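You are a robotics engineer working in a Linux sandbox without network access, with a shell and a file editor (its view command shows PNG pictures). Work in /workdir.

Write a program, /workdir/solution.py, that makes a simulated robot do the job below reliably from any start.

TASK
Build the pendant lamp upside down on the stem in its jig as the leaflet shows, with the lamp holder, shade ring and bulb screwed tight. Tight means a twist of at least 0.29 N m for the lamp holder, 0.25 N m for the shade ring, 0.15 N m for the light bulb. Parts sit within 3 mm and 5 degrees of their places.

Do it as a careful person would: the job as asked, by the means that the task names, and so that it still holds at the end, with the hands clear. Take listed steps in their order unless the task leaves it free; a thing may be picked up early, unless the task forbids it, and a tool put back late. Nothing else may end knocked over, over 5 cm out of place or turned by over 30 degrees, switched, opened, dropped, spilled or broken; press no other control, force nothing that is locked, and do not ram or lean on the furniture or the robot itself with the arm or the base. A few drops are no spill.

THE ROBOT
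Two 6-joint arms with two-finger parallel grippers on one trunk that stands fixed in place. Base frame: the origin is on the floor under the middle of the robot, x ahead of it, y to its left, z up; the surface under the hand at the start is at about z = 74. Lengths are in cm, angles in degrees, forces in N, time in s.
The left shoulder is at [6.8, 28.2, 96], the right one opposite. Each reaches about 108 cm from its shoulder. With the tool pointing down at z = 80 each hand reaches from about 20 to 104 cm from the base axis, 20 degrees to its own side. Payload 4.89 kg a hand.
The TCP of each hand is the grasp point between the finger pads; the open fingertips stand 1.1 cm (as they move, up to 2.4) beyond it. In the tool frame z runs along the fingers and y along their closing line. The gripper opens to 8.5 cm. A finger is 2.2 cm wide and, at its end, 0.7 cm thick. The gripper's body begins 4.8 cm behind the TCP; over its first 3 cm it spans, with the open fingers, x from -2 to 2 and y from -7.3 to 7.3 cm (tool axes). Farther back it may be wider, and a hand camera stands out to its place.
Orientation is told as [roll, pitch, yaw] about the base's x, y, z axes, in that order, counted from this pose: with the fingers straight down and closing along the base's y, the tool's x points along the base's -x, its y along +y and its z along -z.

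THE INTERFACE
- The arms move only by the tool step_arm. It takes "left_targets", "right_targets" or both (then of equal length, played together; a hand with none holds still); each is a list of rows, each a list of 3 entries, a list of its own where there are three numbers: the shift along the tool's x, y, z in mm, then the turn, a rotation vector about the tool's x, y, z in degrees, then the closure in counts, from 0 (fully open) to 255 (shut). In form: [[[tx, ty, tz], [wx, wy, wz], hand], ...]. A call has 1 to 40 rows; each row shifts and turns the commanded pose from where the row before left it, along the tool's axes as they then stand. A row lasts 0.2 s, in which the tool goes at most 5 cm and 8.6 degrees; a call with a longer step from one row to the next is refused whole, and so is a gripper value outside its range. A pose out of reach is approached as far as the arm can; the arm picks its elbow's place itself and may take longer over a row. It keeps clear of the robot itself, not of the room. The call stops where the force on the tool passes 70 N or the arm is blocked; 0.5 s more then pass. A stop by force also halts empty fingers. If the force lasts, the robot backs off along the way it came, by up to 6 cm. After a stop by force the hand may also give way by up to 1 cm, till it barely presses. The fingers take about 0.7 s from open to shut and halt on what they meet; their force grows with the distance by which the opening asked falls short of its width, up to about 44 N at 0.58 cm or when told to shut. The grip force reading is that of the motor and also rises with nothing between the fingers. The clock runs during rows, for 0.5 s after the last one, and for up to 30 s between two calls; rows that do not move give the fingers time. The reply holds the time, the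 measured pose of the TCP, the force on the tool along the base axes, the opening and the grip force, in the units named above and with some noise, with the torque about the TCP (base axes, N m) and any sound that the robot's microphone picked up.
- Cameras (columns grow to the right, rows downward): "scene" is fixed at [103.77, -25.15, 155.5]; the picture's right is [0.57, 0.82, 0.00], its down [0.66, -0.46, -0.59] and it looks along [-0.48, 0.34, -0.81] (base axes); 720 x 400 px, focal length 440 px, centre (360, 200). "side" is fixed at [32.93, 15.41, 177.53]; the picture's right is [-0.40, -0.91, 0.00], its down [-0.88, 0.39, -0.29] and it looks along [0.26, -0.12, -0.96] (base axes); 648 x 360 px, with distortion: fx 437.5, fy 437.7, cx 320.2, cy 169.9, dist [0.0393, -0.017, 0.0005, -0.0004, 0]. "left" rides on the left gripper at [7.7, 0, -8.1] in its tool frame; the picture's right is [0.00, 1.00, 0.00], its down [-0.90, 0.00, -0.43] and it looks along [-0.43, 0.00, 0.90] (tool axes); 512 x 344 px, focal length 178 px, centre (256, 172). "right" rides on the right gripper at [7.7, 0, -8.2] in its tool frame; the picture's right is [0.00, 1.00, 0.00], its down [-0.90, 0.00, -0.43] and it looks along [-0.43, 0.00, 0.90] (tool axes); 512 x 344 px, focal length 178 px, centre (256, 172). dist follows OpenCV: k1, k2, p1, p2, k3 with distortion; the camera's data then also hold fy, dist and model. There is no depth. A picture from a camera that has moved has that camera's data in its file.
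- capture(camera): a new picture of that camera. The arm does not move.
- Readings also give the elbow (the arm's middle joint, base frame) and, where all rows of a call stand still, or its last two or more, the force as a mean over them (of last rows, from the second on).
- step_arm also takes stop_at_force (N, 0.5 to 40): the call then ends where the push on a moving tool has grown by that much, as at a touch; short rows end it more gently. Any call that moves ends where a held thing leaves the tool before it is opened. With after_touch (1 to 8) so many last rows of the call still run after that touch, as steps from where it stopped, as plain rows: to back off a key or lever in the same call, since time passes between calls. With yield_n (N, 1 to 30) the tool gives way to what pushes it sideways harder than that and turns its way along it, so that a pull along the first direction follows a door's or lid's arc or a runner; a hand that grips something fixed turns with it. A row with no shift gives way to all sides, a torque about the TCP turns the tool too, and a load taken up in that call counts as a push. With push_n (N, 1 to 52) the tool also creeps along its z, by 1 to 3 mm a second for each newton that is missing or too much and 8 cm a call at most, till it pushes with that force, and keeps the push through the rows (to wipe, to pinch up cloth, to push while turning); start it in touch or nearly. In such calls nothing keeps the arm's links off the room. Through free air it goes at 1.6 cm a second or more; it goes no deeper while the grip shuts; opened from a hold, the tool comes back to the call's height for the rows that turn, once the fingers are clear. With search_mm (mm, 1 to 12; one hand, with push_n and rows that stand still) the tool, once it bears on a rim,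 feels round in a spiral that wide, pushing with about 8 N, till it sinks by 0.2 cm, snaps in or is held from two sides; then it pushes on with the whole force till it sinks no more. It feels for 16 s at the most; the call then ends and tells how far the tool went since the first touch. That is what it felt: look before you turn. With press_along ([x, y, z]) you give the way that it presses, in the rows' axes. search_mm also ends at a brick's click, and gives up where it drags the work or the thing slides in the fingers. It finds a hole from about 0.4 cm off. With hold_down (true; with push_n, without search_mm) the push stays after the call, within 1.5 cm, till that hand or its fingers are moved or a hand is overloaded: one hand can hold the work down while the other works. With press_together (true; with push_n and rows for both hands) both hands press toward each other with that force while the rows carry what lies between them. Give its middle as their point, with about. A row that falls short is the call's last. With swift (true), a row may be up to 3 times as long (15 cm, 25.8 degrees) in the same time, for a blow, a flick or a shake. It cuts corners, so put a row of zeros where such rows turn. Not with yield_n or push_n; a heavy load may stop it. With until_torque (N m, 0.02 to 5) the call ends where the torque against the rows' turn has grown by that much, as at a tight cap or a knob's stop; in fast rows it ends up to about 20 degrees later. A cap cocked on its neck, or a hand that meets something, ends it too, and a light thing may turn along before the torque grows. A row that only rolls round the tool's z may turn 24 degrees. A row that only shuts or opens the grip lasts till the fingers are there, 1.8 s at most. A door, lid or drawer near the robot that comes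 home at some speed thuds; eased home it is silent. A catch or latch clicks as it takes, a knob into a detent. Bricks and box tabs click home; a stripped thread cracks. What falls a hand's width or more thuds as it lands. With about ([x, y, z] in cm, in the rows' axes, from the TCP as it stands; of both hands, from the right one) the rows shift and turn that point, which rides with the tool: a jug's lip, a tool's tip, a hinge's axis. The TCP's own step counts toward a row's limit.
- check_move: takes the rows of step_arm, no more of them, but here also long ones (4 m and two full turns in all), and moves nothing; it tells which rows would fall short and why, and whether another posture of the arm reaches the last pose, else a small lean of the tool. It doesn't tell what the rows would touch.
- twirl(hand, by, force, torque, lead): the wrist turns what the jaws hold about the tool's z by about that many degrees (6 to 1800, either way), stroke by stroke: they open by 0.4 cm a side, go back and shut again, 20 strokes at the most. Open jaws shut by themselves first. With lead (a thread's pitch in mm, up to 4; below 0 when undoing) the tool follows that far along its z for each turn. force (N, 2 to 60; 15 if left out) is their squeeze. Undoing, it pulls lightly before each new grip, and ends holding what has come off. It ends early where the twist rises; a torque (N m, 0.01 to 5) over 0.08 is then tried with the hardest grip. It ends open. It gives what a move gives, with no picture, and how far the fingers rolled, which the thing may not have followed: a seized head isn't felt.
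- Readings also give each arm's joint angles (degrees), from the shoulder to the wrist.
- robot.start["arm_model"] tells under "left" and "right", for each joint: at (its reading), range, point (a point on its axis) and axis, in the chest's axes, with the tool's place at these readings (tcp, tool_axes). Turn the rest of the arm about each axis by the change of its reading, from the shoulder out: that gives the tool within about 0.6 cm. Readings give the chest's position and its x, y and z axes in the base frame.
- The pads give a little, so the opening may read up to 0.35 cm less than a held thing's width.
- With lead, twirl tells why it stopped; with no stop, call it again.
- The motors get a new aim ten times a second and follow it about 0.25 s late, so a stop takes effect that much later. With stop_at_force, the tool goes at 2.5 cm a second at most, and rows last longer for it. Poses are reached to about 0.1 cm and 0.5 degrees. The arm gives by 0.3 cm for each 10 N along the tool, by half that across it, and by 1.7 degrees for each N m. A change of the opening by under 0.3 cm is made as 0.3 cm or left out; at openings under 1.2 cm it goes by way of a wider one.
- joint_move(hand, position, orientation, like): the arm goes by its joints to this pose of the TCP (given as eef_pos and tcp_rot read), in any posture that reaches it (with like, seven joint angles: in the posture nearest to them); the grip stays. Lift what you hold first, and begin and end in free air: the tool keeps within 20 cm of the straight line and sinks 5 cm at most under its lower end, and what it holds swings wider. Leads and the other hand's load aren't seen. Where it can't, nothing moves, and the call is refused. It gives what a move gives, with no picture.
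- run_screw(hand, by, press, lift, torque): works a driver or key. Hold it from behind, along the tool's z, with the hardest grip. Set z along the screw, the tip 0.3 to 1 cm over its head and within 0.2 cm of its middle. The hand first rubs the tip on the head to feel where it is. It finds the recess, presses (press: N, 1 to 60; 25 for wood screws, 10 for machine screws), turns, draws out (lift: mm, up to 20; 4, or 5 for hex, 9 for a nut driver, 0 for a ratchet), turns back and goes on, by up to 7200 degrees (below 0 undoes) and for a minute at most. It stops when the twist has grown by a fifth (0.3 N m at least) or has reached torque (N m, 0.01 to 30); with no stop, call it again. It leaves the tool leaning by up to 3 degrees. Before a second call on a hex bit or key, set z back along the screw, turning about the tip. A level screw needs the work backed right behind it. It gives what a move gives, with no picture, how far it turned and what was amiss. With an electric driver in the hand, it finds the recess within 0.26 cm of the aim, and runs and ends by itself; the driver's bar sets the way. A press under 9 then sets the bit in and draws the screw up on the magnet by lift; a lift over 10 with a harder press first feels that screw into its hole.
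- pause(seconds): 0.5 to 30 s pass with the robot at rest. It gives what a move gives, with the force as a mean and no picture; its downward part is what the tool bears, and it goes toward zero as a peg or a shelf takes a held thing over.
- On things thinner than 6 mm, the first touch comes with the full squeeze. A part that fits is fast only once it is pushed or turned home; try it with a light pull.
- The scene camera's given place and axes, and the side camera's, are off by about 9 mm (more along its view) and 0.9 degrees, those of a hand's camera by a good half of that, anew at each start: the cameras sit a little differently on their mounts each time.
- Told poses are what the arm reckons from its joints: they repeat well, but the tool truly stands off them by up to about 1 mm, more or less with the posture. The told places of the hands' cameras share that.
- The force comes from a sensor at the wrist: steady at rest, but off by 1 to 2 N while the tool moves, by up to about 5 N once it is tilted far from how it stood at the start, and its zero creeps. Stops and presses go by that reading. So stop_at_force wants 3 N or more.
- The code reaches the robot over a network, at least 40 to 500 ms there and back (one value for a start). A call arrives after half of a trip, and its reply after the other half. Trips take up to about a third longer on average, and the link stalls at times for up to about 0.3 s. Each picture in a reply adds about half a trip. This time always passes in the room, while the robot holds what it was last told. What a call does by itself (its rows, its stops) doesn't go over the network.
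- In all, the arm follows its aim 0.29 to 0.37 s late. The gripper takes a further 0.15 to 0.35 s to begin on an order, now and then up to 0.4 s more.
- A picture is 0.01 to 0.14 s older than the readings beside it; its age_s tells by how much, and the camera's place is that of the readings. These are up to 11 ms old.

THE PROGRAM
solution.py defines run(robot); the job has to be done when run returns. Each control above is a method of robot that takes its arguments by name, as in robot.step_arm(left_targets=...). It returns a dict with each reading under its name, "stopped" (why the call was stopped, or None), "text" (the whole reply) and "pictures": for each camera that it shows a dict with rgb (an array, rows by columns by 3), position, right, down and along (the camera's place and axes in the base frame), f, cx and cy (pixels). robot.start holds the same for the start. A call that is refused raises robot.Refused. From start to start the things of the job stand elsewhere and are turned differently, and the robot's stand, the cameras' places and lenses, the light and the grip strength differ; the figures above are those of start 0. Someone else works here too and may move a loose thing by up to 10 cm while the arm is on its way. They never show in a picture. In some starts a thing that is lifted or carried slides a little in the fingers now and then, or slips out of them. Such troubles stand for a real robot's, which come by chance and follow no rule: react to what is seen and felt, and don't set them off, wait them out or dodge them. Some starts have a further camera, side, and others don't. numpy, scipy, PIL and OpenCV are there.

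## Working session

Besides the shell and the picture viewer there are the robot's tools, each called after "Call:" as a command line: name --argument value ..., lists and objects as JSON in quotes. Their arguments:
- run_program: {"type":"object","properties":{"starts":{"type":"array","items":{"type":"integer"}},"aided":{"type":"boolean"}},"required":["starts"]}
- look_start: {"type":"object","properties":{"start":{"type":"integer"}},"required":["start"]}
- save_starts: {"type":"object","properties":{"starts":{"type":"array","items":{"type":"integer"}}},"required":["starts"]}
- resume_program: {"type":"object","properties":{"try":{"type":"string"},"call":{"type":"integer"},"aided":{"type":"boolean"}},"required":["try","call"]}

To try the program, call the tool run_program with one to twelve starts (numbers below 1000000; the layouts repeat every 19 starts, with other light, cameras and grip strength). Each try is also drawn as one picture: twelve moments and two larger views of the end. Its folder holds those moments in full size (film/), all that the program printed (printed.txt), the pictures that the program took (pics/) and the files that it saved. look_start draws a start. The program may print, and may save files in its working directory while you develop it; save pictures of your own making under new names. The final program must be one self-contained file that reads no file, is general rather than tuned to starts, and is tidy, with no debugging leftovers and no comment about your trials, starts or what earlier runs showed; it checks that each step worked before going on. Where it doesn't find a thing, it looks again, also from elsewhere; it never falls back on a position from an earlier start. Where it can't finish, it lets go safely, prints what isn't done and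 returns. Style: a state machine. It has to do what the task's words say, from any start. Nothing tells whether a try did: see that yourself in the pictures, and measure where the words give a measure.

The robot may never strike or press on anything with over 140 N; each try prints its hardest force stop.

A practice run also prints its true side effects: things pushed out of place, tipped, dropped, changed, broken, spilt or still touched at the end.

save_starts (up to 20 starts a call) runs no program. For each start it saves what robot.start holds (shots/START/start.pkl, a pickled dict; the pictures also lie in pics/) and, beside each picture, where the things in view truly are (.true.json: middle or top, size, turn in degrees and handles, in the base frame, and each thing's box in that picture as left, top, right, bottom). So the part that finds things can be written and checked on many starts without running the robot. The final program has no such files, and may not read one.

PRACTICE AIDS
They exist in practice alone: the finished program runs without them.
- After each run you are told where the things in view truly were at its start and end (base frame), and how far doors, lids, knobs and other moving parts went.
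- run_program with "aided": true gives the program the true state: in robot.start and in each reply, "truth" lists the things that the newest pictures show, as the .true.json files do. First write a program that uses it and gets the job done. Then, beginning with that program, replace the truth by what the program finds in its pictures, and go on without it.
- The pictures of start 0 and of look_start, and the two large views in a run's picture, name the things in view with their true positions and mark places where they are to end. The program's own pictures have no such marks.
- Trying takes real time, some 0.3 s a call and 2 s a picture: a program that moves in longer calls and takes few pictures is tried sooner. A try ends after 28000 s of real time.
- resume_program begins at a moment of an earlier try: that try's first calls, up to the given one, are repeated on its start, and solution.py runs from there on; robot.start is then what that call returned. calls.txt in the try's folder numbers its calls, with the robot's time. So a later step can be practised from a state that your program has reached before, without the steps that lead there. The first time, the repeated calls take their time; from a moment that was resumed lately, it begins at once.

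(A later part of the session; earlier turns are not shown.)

```bash
cd /workdir; ls; wc -l src/*; cat build.sh; cat src/a_geometry.py src/b_shapes.py
```

```text
build.sh
dev
mont.py
pics
runs
shots
solution.py
src
start0
v
  224 src/a_geometry.py
   67 src/b_shapes.py
  214 src/c_vision.py
  112 src/d_hand.py
  121 src/e_plan.py
  406 src/f_job.py
 1144 total
#!/bin/bash
# build.sh [debug]
cd /workdir; cat src/[a-f]_*.py > solution.py
[ "$1" = debug ] && cat dev/debug.py >> solution.py
python3 -c "import solution" && wc -l solution.py
"""Builds the pendant lamp upside down on the stem in its jig.

Lengths are in cm, angles in degrees, forces in N and torques in N m.
"""
import itertools
import math
from dataclasses import dataclass
from enum import Enum, auto
from functools import lru_cache

import cv2
import numpy as np
from scipy.spatial.transform import Rotation

# ------------------------------------------------------------------ geometry

X, Y, Z = np.eye(3)


def norm(v):
    return np.linalg.norm(v, axis=-1)


def unit(v):
    return v / np.maximum(norm(v), 1e-9)[..., None]


def turn(vector):
    """The rotation matrix of a rotation vector."""
    return Rotation.from_rotvec(vector, degrees=True).as_matrix()


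def turn_vector(R):
    return Rotation.from_matrix(R).as_rotvec(degrees=True)


def angle(a, b):
    return math.degrees(math.atan2(norm(np.cross(a, b)), a @ b))


def swing(a, b):
    """The shortest rotation that takes the direction a to b."""
    return turn(unit(np.cross(a, b)) * angle(a, b))


def heading(degrees):
    return turn(Z * degrees) @ X


def grid(*axes):
    return np.stack(np.meshgrid(*axes, indexing='ij'), -1).reshape(-1, len(axes))


class Pose:
    """A frame: its origin p and, as the columns of R, its axes."""

    def __init__(self, p=(0, 0, 0), R=np.eye(3)):
        self.p, self.R = np.array(p, float), R

    def __call__(self, points):
        return np.asarray(points) @ self.R.T + self.p

    def __matmul__(self, other):
        return Pose(self(other.p), self.R @ other.R)

    def local(self, points):
        return (points - self.p) @ self.R

    def inverse(self):
        return Pose(-self.p @ self.R, self.R.T)

    def shifted(self, by):
        return Pose(self.p + by, self.R)

    def turned(self, R, about):
        return Pose(about + R @ (self.p - about), R @ self.R)

    @property
    def axis(self):
        return self.R[:, 2]


class Lathe:
    """A solid of revolution about z; its section (r, z) runs anticlockwise."""

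    def __init__(self, *section):
        self.start = np.array(section, float)
        self.run = np.roll(self.start, -1, 0) - self.start
        way = unit(self.run)
        sharp = (way * np.roll(way, 1, 0)).sum(1) < 0.87
        self.creases = self.start[sharp & (self.start[:, 0] > 0)]

    def hit(self, eye, rays):
        """How far each ray from eye goes before it meets the solid."""
        (r, z), (dr, dz) = self.start.T, self.run.T
        rise = np.where(abs(rays[:, 2:]) < 1e-6, 1e-6, rays[:, 2:])
        t0, dt = (z - eye[2]) / rise, dz / rise
        flat, out = (rays[:, :2] ** 2).sum(1)[:, None], (rays[:, :2] @ eye[:2])[:, None]
        a = flat * dt ** 2 - dr ** 2
        b = (out + flat * t0) * dt - r * dr
        c = eye[:2] @ eye[:2] + (2 * out + flat * t0) * t0 - r ** 2
        with np.errstate(invalid='ignore', divide='ignore'):
            s = (-b + np.sqrt(b * b - a * c) * np.array([1, -1])[:, None, None]) / a
            t = t0 + s * dt
        return np.where((s >= 0) & (s <= 1) & (t > 0), t, np.inf).min((0, 2))

    def edges(self, eye, spacing):
        """Points and tangents of the creases and of the limb as seen from eye."""
        rows = []
        for r, z in self.creases:
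            count = max(12, int(2 * np.pi * r / spacing))
            for a in np.arange(count) * 2 * np.pi / count:
                rows.append((r, z, a, 0, 0, 1))
        bearing, away = math.atan2(eye[1], eye[0]), math.hypot(*eye[:2])
        for (r, z), (dr, dz) in zip(self.start, self.run):
            slack = dz * r - dr * (z - eye[2])
            if dz > 0 and abs(slack) < dz * away:
                count = max(1, int(math.hypot(dr, dz) / spacing))
                for side, s in itertools.product((1, -1), (np.arange(count) + 0.5) / count):
                    rows.append((r + s * dr, z + s * dz, bearing + side * math.acos(slack / dz / away), dr, dz, 0))
        r, z, a, dr, dz, da = np.array(rows).reshape(-1, 6).T
        cos, sin = np.cos(a), np.sin(a)
        return np.c_[r * cos, r * sin, z], np.c_[dr * cos - da * sin, dr * sin + da * cos, dz]

    def distance(self, points):
        """Signed distance from the surface."""
        q = np.c_[norm(points[:, :2]), points[:, 2]][:, None] - self.start
        s = np.clip((q * self.run).sum(2) / (self.run ** 2).sum(1), 0, 1)
        gap = norm(q - s[..., None] * self.run).min(1)
        dr, dz = self.run.T
        crossed = ((q[..., 1] < 0) != (q[..., 1] < dz)) & ((q[..., 0] * dz < q[..., 1] * dr) == (dz > 0))
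        return np.where(crossed.sum(1) % 2, -gap, gap)

    def skin(self, spacing):
        """Points spread over the surface."""
        rings = []
        for start, run in zip(self.start, self.run):
            for s in np.arange(0, 1, 1 / math.ceil(norm(run) / spacing)):
                r, z = start + s * run
                a = np.linspace(0, 2 * np.pi, math.ceil(2 * np.pi * r / spacing) + 1, endpoint=False)
                rings.append(np.c_[r * np.cos(a), r * np.sin(a), np.full(len(a), z)])
        return np.concatenate(rings)


class Box:
    """A block, given by its spans along x, y and z."""

    def __init__(self, *spans):
        self.low, self.high = np.sort(np.array(spans, float), 1).T

    def hit(self, eye, rays):
        rays = np.where(abs(rays) < 1e-9, 1e-9, rays)
        a, b = (self.low - eye) / rays, (self.high - eye) / rays
        near, far = np.minimum(a, b).max(1), np.maximum(a, b).min(1)
        return np.where((near <= far) & (near > 0), near, np.inf)

    def edges(self, eye, spacing):
        size, shares, tangents = self.high - self.low, [], []
        for axis, corner in itertools.product(range(3), itertools.product((0, 1), repeat=2)):
            count = max(1, int(size[axis] / spacing))
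            shares += [np.insert(np.array(corner, float), axis, (i + 1) / (count + 1)) for i in range(count)]
            tangents += [np.eye(3)[axis]] * count
        return self.low + np.array(shares) * size, np.array(tangents)

    def distance(self, points):
        q = np.maximum(self.low - points, points - self.high)
        return norm(np.maximum(q, 0)) + np.minimum(q.max(1), 0)

    def skin(self, spacing):
        points = grid(*(np.linspace(a, b, math.ceil((b - a) / spacing) + 1) for a, b in zip(self.low, self.high)))
        return points[self.distance(points) > -1e-6]


class Shape:
    """Solids that are fixed to each other."""

    def __init__(self, name, colour, *solids):
        self.name, self.colour, self.solids = name, colour, solids
        self.skin = np.concatenate([solid.skin(0.8) for solid in solids])
        self.middle = (self.skin.min(0) + self.skin.max(0)) / 2
        self.reach = norm(self.skin - self.middle).max()
        self.radius, self.height = norm(self.skin[:, :2]).max(), self.skin[:, 2].max()


@dataclass(eq=False)
class Body:
    """A shape in a place; match tells how well the pictures bear that place out (0 to 1)."""
    shape: Shape
    pose: Pose
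    match: float = 1.0

    @property
    def middle(self):
        return self.pose(self.shape.middle)

    @property
    def skin(self):
        return self.pose(self.shape.skin)

    def hit(self, eye, rays):
        depth = np.full(len(rays), np.inf)
        near = norm(np.cross(rays, self.middle - eye)) < self.shape.reach + 0.1
        if near.any():
            eye, rays = self.pose.local(eye), rays[near] @ self.pose.R
            depth[near] = np.min([solid.hit(eye, rays) for solid in self.shape.solids], 0)
        return depth

    def distance(self, points, enough=3.0):
        """The signed distance of each point from the body, as far as it is under enough."""
        gaps = np.full(len(points), enough)
        near = norm(points - self.middle) < self.shape.reach + enough
        if near.any():
            points = self.pose.local(points[near])
            gaps[near] = np.min([gaps[near]] + [solid.distance(points) for solid in self.shape.solids], 0)
        return gaps

    def overlaps(self, other):
        return norm(self.middle - other.middle) < 1.5 or np.mean(other.distance(self.skin) < -0.2) > 0.15


def lay(shape, R, spot):
    """The shape, turned by R, resting on the level of the spot with its middle over it."""
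    return Body(shape, Pose(spot - R @ shape.middle * [1, 1, 0] - (shape.skin @ R[2]).min() * Z, R))


# -------------------------------------------------------------------- things

GLOBE_RADIUS, GLOBE_Z = 2.26, 5.52
SPACER = Shape('spacer', 'brass', Lathe((0.5, 0), (0.95, 0), (1.18, 0.3), (1.18, 1.3), (0.95, 1.8), (0.5, 1.8)))
CUP = Shape('cup', 'brass', Lathe((0.52, 0), (2.87, 0), (2.87, 2), (2.69, 2), (2.69, 0.25), (0.52, 0.25)))
HOLDER = Shape('lamp holder', 'black', Lathe(
    (0, 0), (1.56, 0), (1.56, 1.2), (2.1, 1.3), (2.1, 2), (2.59, 2), (2.59, 2.3), (1.93, 2.3), (1.93, 6),
    (1.35, 6), (1.35, 3.5), (0, 3.5)))
WASHER = Shape('washer', 'red', Lathe((2, 0), (2.75, 0), (2.75, 0.4), (2, 0.4)))
SHADE = Shape('shade', 'green', Lathe(
    (2.06, 0), (4, 0), (6.3, 0.5), (7.5, 1.3), (7.85, 2.3), (8.17, 3.6), (7.88, 3.6), (7.5, 2.4), (7.15, 1.5),
    (6.1, 0.8), (4, 0.3), (2.06, 0.3)))
RING = Shape('shade ring', 'black', Lathe((2, 0), (2.73, 0), (2.73, 0.15), (2.43, 0.15), (2.43, 1.5), (2, 1.5)))
BULB = Shape('bulb', 'white', Lathe(
    (0, 0), (0.77, 0), (1.28, 0.5), (1.32, 2.39), (1.47, 3), (1.66, 3.7),
    *((GLOBE_RADIUS * math.cos(a), GLOBE_Z + GLOBE_RADIUS * math.sin(a)) for a in np.radians(range(-30, 90, 15))),
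    (0, GLOBE_Z + GLOBE_RADIUS)))
JIG = Shape('jig', 'wood', Box((-5, 5), (-7.5, 7.5), (0, 1.15)),
            Box((-2.96, 2.96), (0.32, 3.86), (1.15, 3.7)), Box((-2.96, 2.96), (-0.32, -3.86), (1.15, 3.7)),
            Lathe((0, 3.9), (0.98, 3.9), (0.98, 4.6), (0.47, 4.6), (0.47, 7.55), (0, 7.55)))
STAND = Shape('bulb stand', 'wood', Box((-2.78, 2.78), (-2.78, 2.78), (0, 1.75)))
RAILS = Shape('rails', 'wood', Box((1.04, 1.79), (-8.5, 8.5), (0, 0.8)), Box((-1.04, -1.79), (-8.5, 8.5), (0, 0.8)))

BULB_LYING = turn(Y * 79.7)
BULB_IN_STAND = 0.45
STAND_HOLE_TOP = 1.75

# For a grip from above: the width, and the height of the fingertips over the part's foot.
GRIPS = {SPACER: (2.37, 0.3), CUP: (5.76, 0.5), HOLDER: (3.8, 3.8), WASHER: (5.47, 0.05), RING: (4.75, 0.45),
         BULB: (4.48, GLOBE_Z - 1.15), SHADE: (0.45, 2.2)}
SHADE_WALL, SHADE_WALL_LEAN = 7.78, 10


@dataclass(frozen=True)
class Step:
    """A line of the leaflet. The heights are those of the part's foot over the table."""
    shape: Shape
    entry: float        # where it meets the stem or the holder
    lands: float        # how far it slides on by itself
    seat: float         # where it ends
    torque: float = 0   # what it is tightened to: about half as much again as counts as tight


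STEPS = (Step(SPACER, 7.55, 4.6, 4.6), Step(CUP, 7.55, 6.4, 6.4), Step(HOLDER, 7.55, 7.2, 6.7, 0.45),
         Step(WASHER, 12.7, 9.05, 9.05), Step(SHADE, 12.7, 9.45, 9.45), Step(WASHER, 12.7, 9.78, 9.78),
         Step(RING, 12.7, 11.2, 10.18, 0.39), Step(BULB, 12.7, 11.85, 10.72, 0.23))


def fingertip(gap):
    """How far the fingertips stand beyond the TCP at this opening."""
    return math.sqrt(5.715 ** 2 - (gap / 2 - 0.5) ** 2) - 3.248


@lru_cache(maxsize=None)
def gripper(gap):
    """The hand at this opening, in the tool frame."""
    tip, pad = fingertip(gap), gap / 2
    solids = [Lathe((0, -30), (4.5, -30), (4.5, -14), (3.8, -13), (3.8, -8), (2.5, -6.3), (0, -6.3)),
              Box((4, 10.5), (-2.6, 2.6), (-12.5, -8.9))]
    for side in (1, -1):
        solids += [Box((-1.1, 1.1), (side * pad, side * (pad + 0.75)), (tip - 3.8, tip)),
                   Box((-1.4, 1.4), (side * (pad + 0.3), side * (pad + 1.6)), (tip - 4.2, tip - 2.4)),
                   Box((-2, 2), (side * pad, side * (pad + 3.1)), (tip - 6, tip - 3.9)),
                   Box((-2, 2), (side * 1.0, side * (pad * 0.6 + 4.6)), (-9.5, tip - 6))]
    return Shape('gripper', 'black', *solids)
```

```bash
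cd /workdir; cat src/c_vision.py src/d_hand.py
```

```text
# -------------------------------------------------------------------- vision

MOUNT = Pose((7.66, 0, -8.1), Rotation.from_euler('zyx', [90, -25.5, 0], degrees=True).as_matrix())
WORK_AREA = ((38, 86), (-60, 60))
TILE = 6.0
FAIR_MATCH = 0.36
FREE = (0.5, 0.5, 0.5, 8, 8, 8)
FLAT = (0.5, 0.5, 0.02, 0.1, 0.1, 8)


def ramp(value, zero, one):
    return np.clip((value - zero) / (one - zero), 0, 1)


def sample(image, uv):
    if not uv.size:
        return np.zeros(uv.shape[:2] + image.shape[2:])
    return cv2.remap(image, uv.astype(np.float32), None, cv2.INTER_LINEAR, borderMode=cv2.BORDER_REPLICATE)


class View:
    """A picture of a hand's camera, with the pose of the tool that carried it."""

    def __init__(self, picture, hand):
        self.hand, self.f = hand, picture['f']
        self.centre = np.array([picture['cx'], picture['cy']]) - 0.5
        axes = Rotation.from_matrix(np.column_stack([picture[k] for k in ('right', 'down', 'along')])).as_matrix()
        self.tool = Pose(hand.measured.p, axes @ MOUNT.R.T)
        self.fingers = Body(gripper(round(hand.gap, 1)), self.tool)
        self.rgb = picture['rgb'].astype(np.float32)
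        self.size = np.array(self.rgb.shape[1::-1])
        self.like = self.colours()

    @property
    def camera(self):
        return self.tool @ self.hand.mount

    def pixels(self, points, camera=None):
        q = (camera or self.camera).local(points)
        return q[..., :2] / np.maximum(q[..., 2:], 0.1) * self.f + self.centre

    def shows(self, points):
        uv = self.pixels(points)
        return ((uv > 4) & (uv < self.size - 5)).all(-1)

    def rays(self, uv):
        return unit(np.c_[(uv - self.centre) / self.f, np.ones(len(uv))] @ self.camera.R.T)

    def on_plane(self, uv, z):
        rays, eye = self.rays(uv), self.camera.p
        return eye + rays * ((z - eye[2]) / np.minimum(rays[:, 2:], -0.05))

    def colours(self):
        """For each material, how much each pixel looks like it (0 to 1), judged against the table."""
        log = np.log(cv2.GaussianBlur(self.rgb, (0, 0), 0.6) + 6)
        tone = np.dstack([log[..., 1], log[..., 0] - log[..., 1], log[..., 1] - log[..., 2]])
        uv = grid(np.arange(0, self.size[0], 4), np.arange(0, self.size[1] * 3 // 5, 4))
        spots = self.on_plane(uv, 74)
        some = tone[uv[:, 1], uv[:, 0]][(spots[:, 0] > 41) & (spots[:, 0] < 85) & (abs(spots[:, 1]) < 55)]
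        some = some[some[:, 0] > np.median(some[:, 0]) - 0.1]
        votes = (abs(some[::20, None, 1:] - some[:, 1:]).max(2) < 0.03)
        table = np.median(some[votes[votes.sum(1).argmax()]], 0)
        tone -= table
        bare = ((abs(tone[..., 1:]).max(2) < 0.05) & (tone[..., 0] > -0.4)).astype(np.float32)
        small = cv2.resize(np.dstack([tone * bare[..., None], bare]), None, fx=0.125, fy=0.125, interpolation=cv2.INTER_AREA)
        small = cv2.GaussianBlur(small, (0, 0), 2.5)
        tone -= cv2.resize(small[..., :3] / (small[..., 3:] + 0.01), tuple(self.size))
        light, red, yellow = np.moveaxis(tone, 2, 0)
        return {'wood': ramp(red + yellow, 0.08, 0.22) * ramp(red, 0.4, 0.3),
                'brass': ramp(yellow - 1.5 * red, 0.03, 0.15) * ramp(yellow, 0.06, 0.18) * ramp(red, -0.06, 0),
                'red': ramp(red, 0.2, 0.45),
                'green': ramp(red, -0.03, -0.15) * ramp(light, -1.6, -1.1),
                'black': ramp(light, -0.3, -1.1) * ramp(yellow, 0.16, 0.06) * ramp(abs(red), 0.25, 0.13),
                'white': ramp(red + yellow - 0.35 * ramp(light, 0, 1), -0.03, -0.1) * ramp(red, -0.16, -0.1) * ramp(light, -1.3, -0.8),
                'table': ramp(abs(red) + abs(yellow), 0.1, 0.05) * ramp(light, -0.6, -0.3)}


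@dataclass
class Outline:
    """The edges of a body that a view shows; rim marks those that border on the background."""
    points: np.ndarray
    uv: np.ndarray
    normals: np.ndarray
    rim: np.ndarray


def outline(view, body, others):
    eye = view.camera.p
    spacing = max(0.2, 3 * norm(body.middle - eye) / view.f, body.shape.reach / 20)
    points, tangents = map(np.concatenate, zip(*(s.edges(body.pose.local(eye), spacing) for s in body.shape.solids)))
    uv = view.pixels(body.pose(points))
    normals = unit(view.pixels(body.pose(points + 0.01 * tangents)) - uv)[:, ::-1] * [1, -1]
    away = norm(body.pose(points) - eye)
    shown = view.shows(body.pose(points)) & (body.hit(eye, view.rays(uv)) > away - 0.1)
    points, uv, normals, away = points[shown], uv[shown], normals[shown], away[shown]
    ahead, behind = (np.isfinite(body.hit(eye, view.rays(uv + s * normals))) for s in (0.7, -0.7))
    normals[ahead] *= -1
    rays = view.rays(np.r_[uv + 2.5 * normals, uv - 2.5 * normals])
    free = np.ones(len(uv), bool)
    for other in [view.fingers, *others]:
        depth = other.hit(eye, rays).reshape(2, -1).min(0)
        confusing = other is view.fingers or other.shape.colour == body.shape.colour
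        free &= np.isinf(depth) if confusing else depth > away
    return Outline(points[free], uv[free], normals[free], (ahead != behind)[free])


def find_edges(view, line, colour, reach):
    """Where the picture has an edge within reach (pixels) of each outline point, and how sure it is."""
    steps = np.arange(-reach - 2, reach + 2.01, 0.25)
    uv = line.uv[:, None] + steps[:, None] * line.normals[:, None]
    along = line.normals[:, None, ::-1] * [1, -1]
    rgb = sum(sample(view.rgb, uv + s * along) for s in (-1, 0, 1)) / 3
    like = sample(view.like[colour], uv)
    slope, steps = norm(rgb[:, 11:-5] - rgb[:, 5:-11]), steps[8:-8]
    cue = np.where(line.rim[:, None], ramp(like[:, :-16] - like[:, 16:], 0.05, 0.6), reach < 4)
    peak = (slope >= np.roll(slope, 1, 1)) & (slope > np.roll(slope, -1, 1))
    peak[:, [0, -1]] = False
    worth = peak * cue * np.sqrt(slope) * np.exp(-(steps / reach) ** 2)
    rows, best = np.arange(len(uv)), worth.argmax(1).clip(1, len(steps) - 2)
    a, b, c = (slope[rows, best + i] for i in (-1, 0, 1))
    offset = steps[best] + 0.125 * np.clip((a - c) / np.minimum(a - 2 * b + c, -1e-6), -2, 2)
    return line.uv + offset[:, None] * line.normals, (peak * cue)[rows, best] * ramp(b, 6, 30)


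def fit(views, shape, place, spread, others, reaches, adjust=lambda x: None):
    """The parameters x at which place(x) lays the shape's edges on those in the views.

    spread is how far each is expected to lie from zero; adjust(x) may move the cameras too.
    """
    spread = np.array(spread, float)
    x = np.zeros(len(spread))
    for reach in reaches:
        adjust(x)
        lines = [outline(view, Body(shape, place(x)), others) for view in views]
        found = [find_edges(view, line, shape.colour, reach) for view, line in zip(views, lines)]
        sure = np.concatenate([s for _, s in found])

        def misses(x):
            adjust(x)
            pose = place(x)
            return np.concatenate([((view.pixels(pose(line.points)) - uv) * line.normals).sum(1)
                                   for view, line, (uv, _) in zip(views, lines, found)])

        miss = misses(x)
        slopes = np.stack([(misses(x + step) - miss) / 1e-3 for step in np.eye(len(x)) * 1e-3], 1)
        step = np.zeros(len(x))
        for scale in (1, 0.5, 0.3, 0.25):
            weight = sure / (1 + ((miss + slopes @ step) / (scale * reach)) ** 2) / max(1, reach / 2) ** 2
            step = -np.linalg.solve(slopes.T * weight @ slopes + np.diag(spread ** -2),
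                                    slopes.T * weight @ miss + x / spread ** 2)
        x = x + step
    miss = misses(x)
    return x, float(np.mean(ramp(sure, 0.1, 0.5) * ramp(abs(miss), 1.2, 0.6))) if len(miss) else 0.0


def contrast(views, body, others, shifts):
    """How well the body's rim, moved by each of the shifts, parts its colour from the background."""
    total, count = np.zeros(len(shifts)), 0
    for view in views:
        line = outline(view, body, others)
        uv = view.pixels(body.pose(line.points[line.rim]) + shifts[:, None])
        step = line.normals[line.rim] * max(1.3, 0.22 * view.f / norm(body.middle - view.camera.p))
        like = view.like[body.shape.colour]
        total += (sample(like, uv - step) - sample(like, uv + step)).sum(1)
        count += line.rim.sum()
    return total / (count + 8)


def best_shift(views, body, others, shifts):
    worth = contrast(views, body, others, shifts)
    return Body(body.shape, body.pose.shifted(shifts[worth.argmax()]), worth.max())


def settle(views, body, others, spread=FREE, axes=np.eye(3), about=None):
    """The body where the views show it, starting from a place that is about right.

    spread tells how far it may lie off that place along the axes, and how far turned about them.
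    """
    def place(x):
        return body.pose.turned(turn(axes @ x[3:]), body.middle if about is None else about).shifted(axes @ x[:3])

    x, match = fit(views, body.shape, place, spread, others, (4, 3, 2, 1.5, 1.5))
    found = Body(body.shape, place(x))
    found.match = math.sqrt(match * max(0, contrast(views, found, others, np.zeros((1, 3)))[0]))
    return found


def coloured_tiles(views, shape, table):
    """The middles of those tiles of the table round which the views show the shape's colour."""
    spots = grid(*(np.arange(low + TILE / 2, high, TILE) for low, high in WORK_AREA), [table])
    half = TILE / 2 + 0.7 * shape.reach
    patch = grid(*[np.arange(-half, half, 0.3)] * 2, [shape.height / 3])
    area = np.zeros(len(spots))
    for view in views:
        like = sample(view.like[shape.colour], view.pixels(spots[:, None] + patch)) * view.shows(spots[:, None] + patch)
        area = np.maximum(area, like.sum(1) * 0.3 ** 2)
    return spots[area > 0.35 * shape.reach ** 2]


def search(views, shape, attitudes, others, table, heights=(0,), spread=FREE):
    """The shape where it best fits the views, lying in one of the attitudes; None if it fits nowhere."""
    across = np.arange(-TILE / 2, TILE / 2 + 0.01, 0.3)
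    shifts, guesses, tried = grid(across, across, heights), [], []
    for spot, R in itertools.product(coloured_tiles(views, shape, table), attitudes):
        guesses.append(best_shift(views, lay(shape, R, spot), others, shifts))
    for guess in sorted(guesses, key=lambda body: -body.match):
        if len(tried) == 4 or guess.match < 0.15:
            break
        twin = any(norm(guess.middle - b.middle) < 1.5 and angle(guess.pose.axis, b.pose.axis) < 50 for b in tried)
        if not twin and not any(guess.overlaps(other) for other in others):
            tried.append(settle(views, guess, others, spread))
    return max((body for body in tried if body.match > FAIR_MATCH), key=lambda body: body.match, default=None)


# --------------------------------------------------------------------- hands

DOWN = np.diag([-1.0, 1.0, -1.0])
WIDE = 8.5
MAX_YAW = 120


class Trouble(Exception):
    """A step did not go as it should."""


def attitude(yaw, lean=(0, 0, 0)):
    """The tool pointing down, turned about the vertical by yaw and then leant over."""
    return turn(lean) @ turn(Z * yaw) @ DOWN


def yaw_and_lean(R):
    lean = turn_vector(swing(-Z, R[:, 2]))
    flat = turn(-lean) @ R @ DOWN
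    return math.degrees(math.atan2(flat[1, 0], flat[0, 0])), lean


def between(a, b, pace, spin=8.0):
    """Even steps from a to b that never take the wrist past the ends of its roll."""
    (yaw_a, lean_a), (yaw_b, lean_b) = yaw_and_lean(a.R), yaw_and_lean(b.R)
    count = math.ceil(max(norm(b.p - a.p) / pace, (abs(yaw_b - yaw_a) + norm(lean_b - lean_a)) / spin, 1))
    return [Pose(a.p + s * (b.p - a.p), attitude(yaw_a + s * (yaw_b - yaw_a), lean_a + s * (lean_b - lean_a)))
            for s in np.arange(1, count + 1) / count]


def through(poses, pace, spin=8.0):
    return [pose for a, b in itertools.pairwise(poses) for pose in between(a, b, pace, spin)]


class Hand:
    """An arm with its gripper and camera. aim is the commanded pose, load a held body in the tool frame."""

    def __init__(self, robot, side):
        self.robot, self.side = robot, side
        self.sign = 1 if side == 'left' else -1
        self.mount, self.jig, self.load = MOUNT, None, None
        self.read(robot.start)
        self.aim, self.opening = self.measured, self.gap

    def read(self, reply):
        rotation = Rotation.from_euler('xyz', reply[self.side + '_tcp_rot'], degrees=True)
        self.measured = Pose(reply[self.side + '_eef_pos'], rotation.as_matrix() @ DOWN)
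        self.gap = reply[self.side + '_finger_gap']
        self.torque = reply[self.side + '_ft_torque'][2]

    @property
    def held(self):
        """The load in the base frame."""
        return Body(self.load.shape, self.measured @ self.load.pose)

    def rows(self, poses):
        closure = int(np.clip(round(255 * (1 - self.opening / WIDE)), 0, 255))
        steps = [a.inverse() @ b for a, b in itertools.pairwise([self.aim, *poses])]
        return {self.side + '_targets': [[(10 * step.p).round(4).tolist(), turn_vector(step.R).round(4).tolist(), closure]
                                         for step in steps]}

    def reaches(self, *poses):
        reply = self.robot.check_move(**self.rows(through([self.aim, *poses], 25, 60)))
        return 'fall short' not in reply['text']

    def play(self, poses, **options):
        """Runs through the poses, one a row; returns why it was stopped, if it was."""
        for first in range(0, len(poses), 40):
            part = poses[first:first + 40]
            reply = self.robot.step_arm(**self.rows(part), **options)
            self.read(reply)
            self.aim = self.measured if reply['stopped'] or 'push_n' in options else part[-1]
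            if reply['stopped']:
                return reply['stopped']
        return None

    def go(self, *poses, pace=4.0):
        """Moves through free air and makes up for what the arm ends off the last pose."""
        for _ in range(3):
            stopped = self.play(through([self.aim, *poses], pace) + [poses[-1]])
            if stopped:
                raise Trouble(f'the {self.side} hand was {stopped}')
            miss = self.aim.inverse() @ self.measured
            if norm(miss.p) < 0.08 and norm(turn_vector(miss.R)) < 0.5:
                return
            self.aim, poses = self.measured, poses[-1:]
        if norm(miss.p) > 0.5:
            raise Trouble(f'the {self.side} hand does not get where it should')

    def feel(self, goal, force, pace):
        """Moves toward the goal; True if it touches something on the way."""
        stopped = self.play(between(self.aim, goal, pace), stop_at_force=force)
        if stopped and 'as much as was asked' not in stopped:
            raise Trouble(f'the {self.side} hand was {stopped}')
        return bool(stopped)

    def grip(self, opening):
        self.opening = min(opening, WIDE)
        self.play([self.aim])

    def twist(self, readings=3):
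        """The mean torque about the vertical, with the hand at rest."""
        total = 0.0
        for _ in range(readings):
            self.read(self.robot.pause(seconds=0.5))
            total += self.torque
        return total / readings

    def look(self):
        return View(self.robot.capture(camera=self.side)['pictures'][self.side], self)
```

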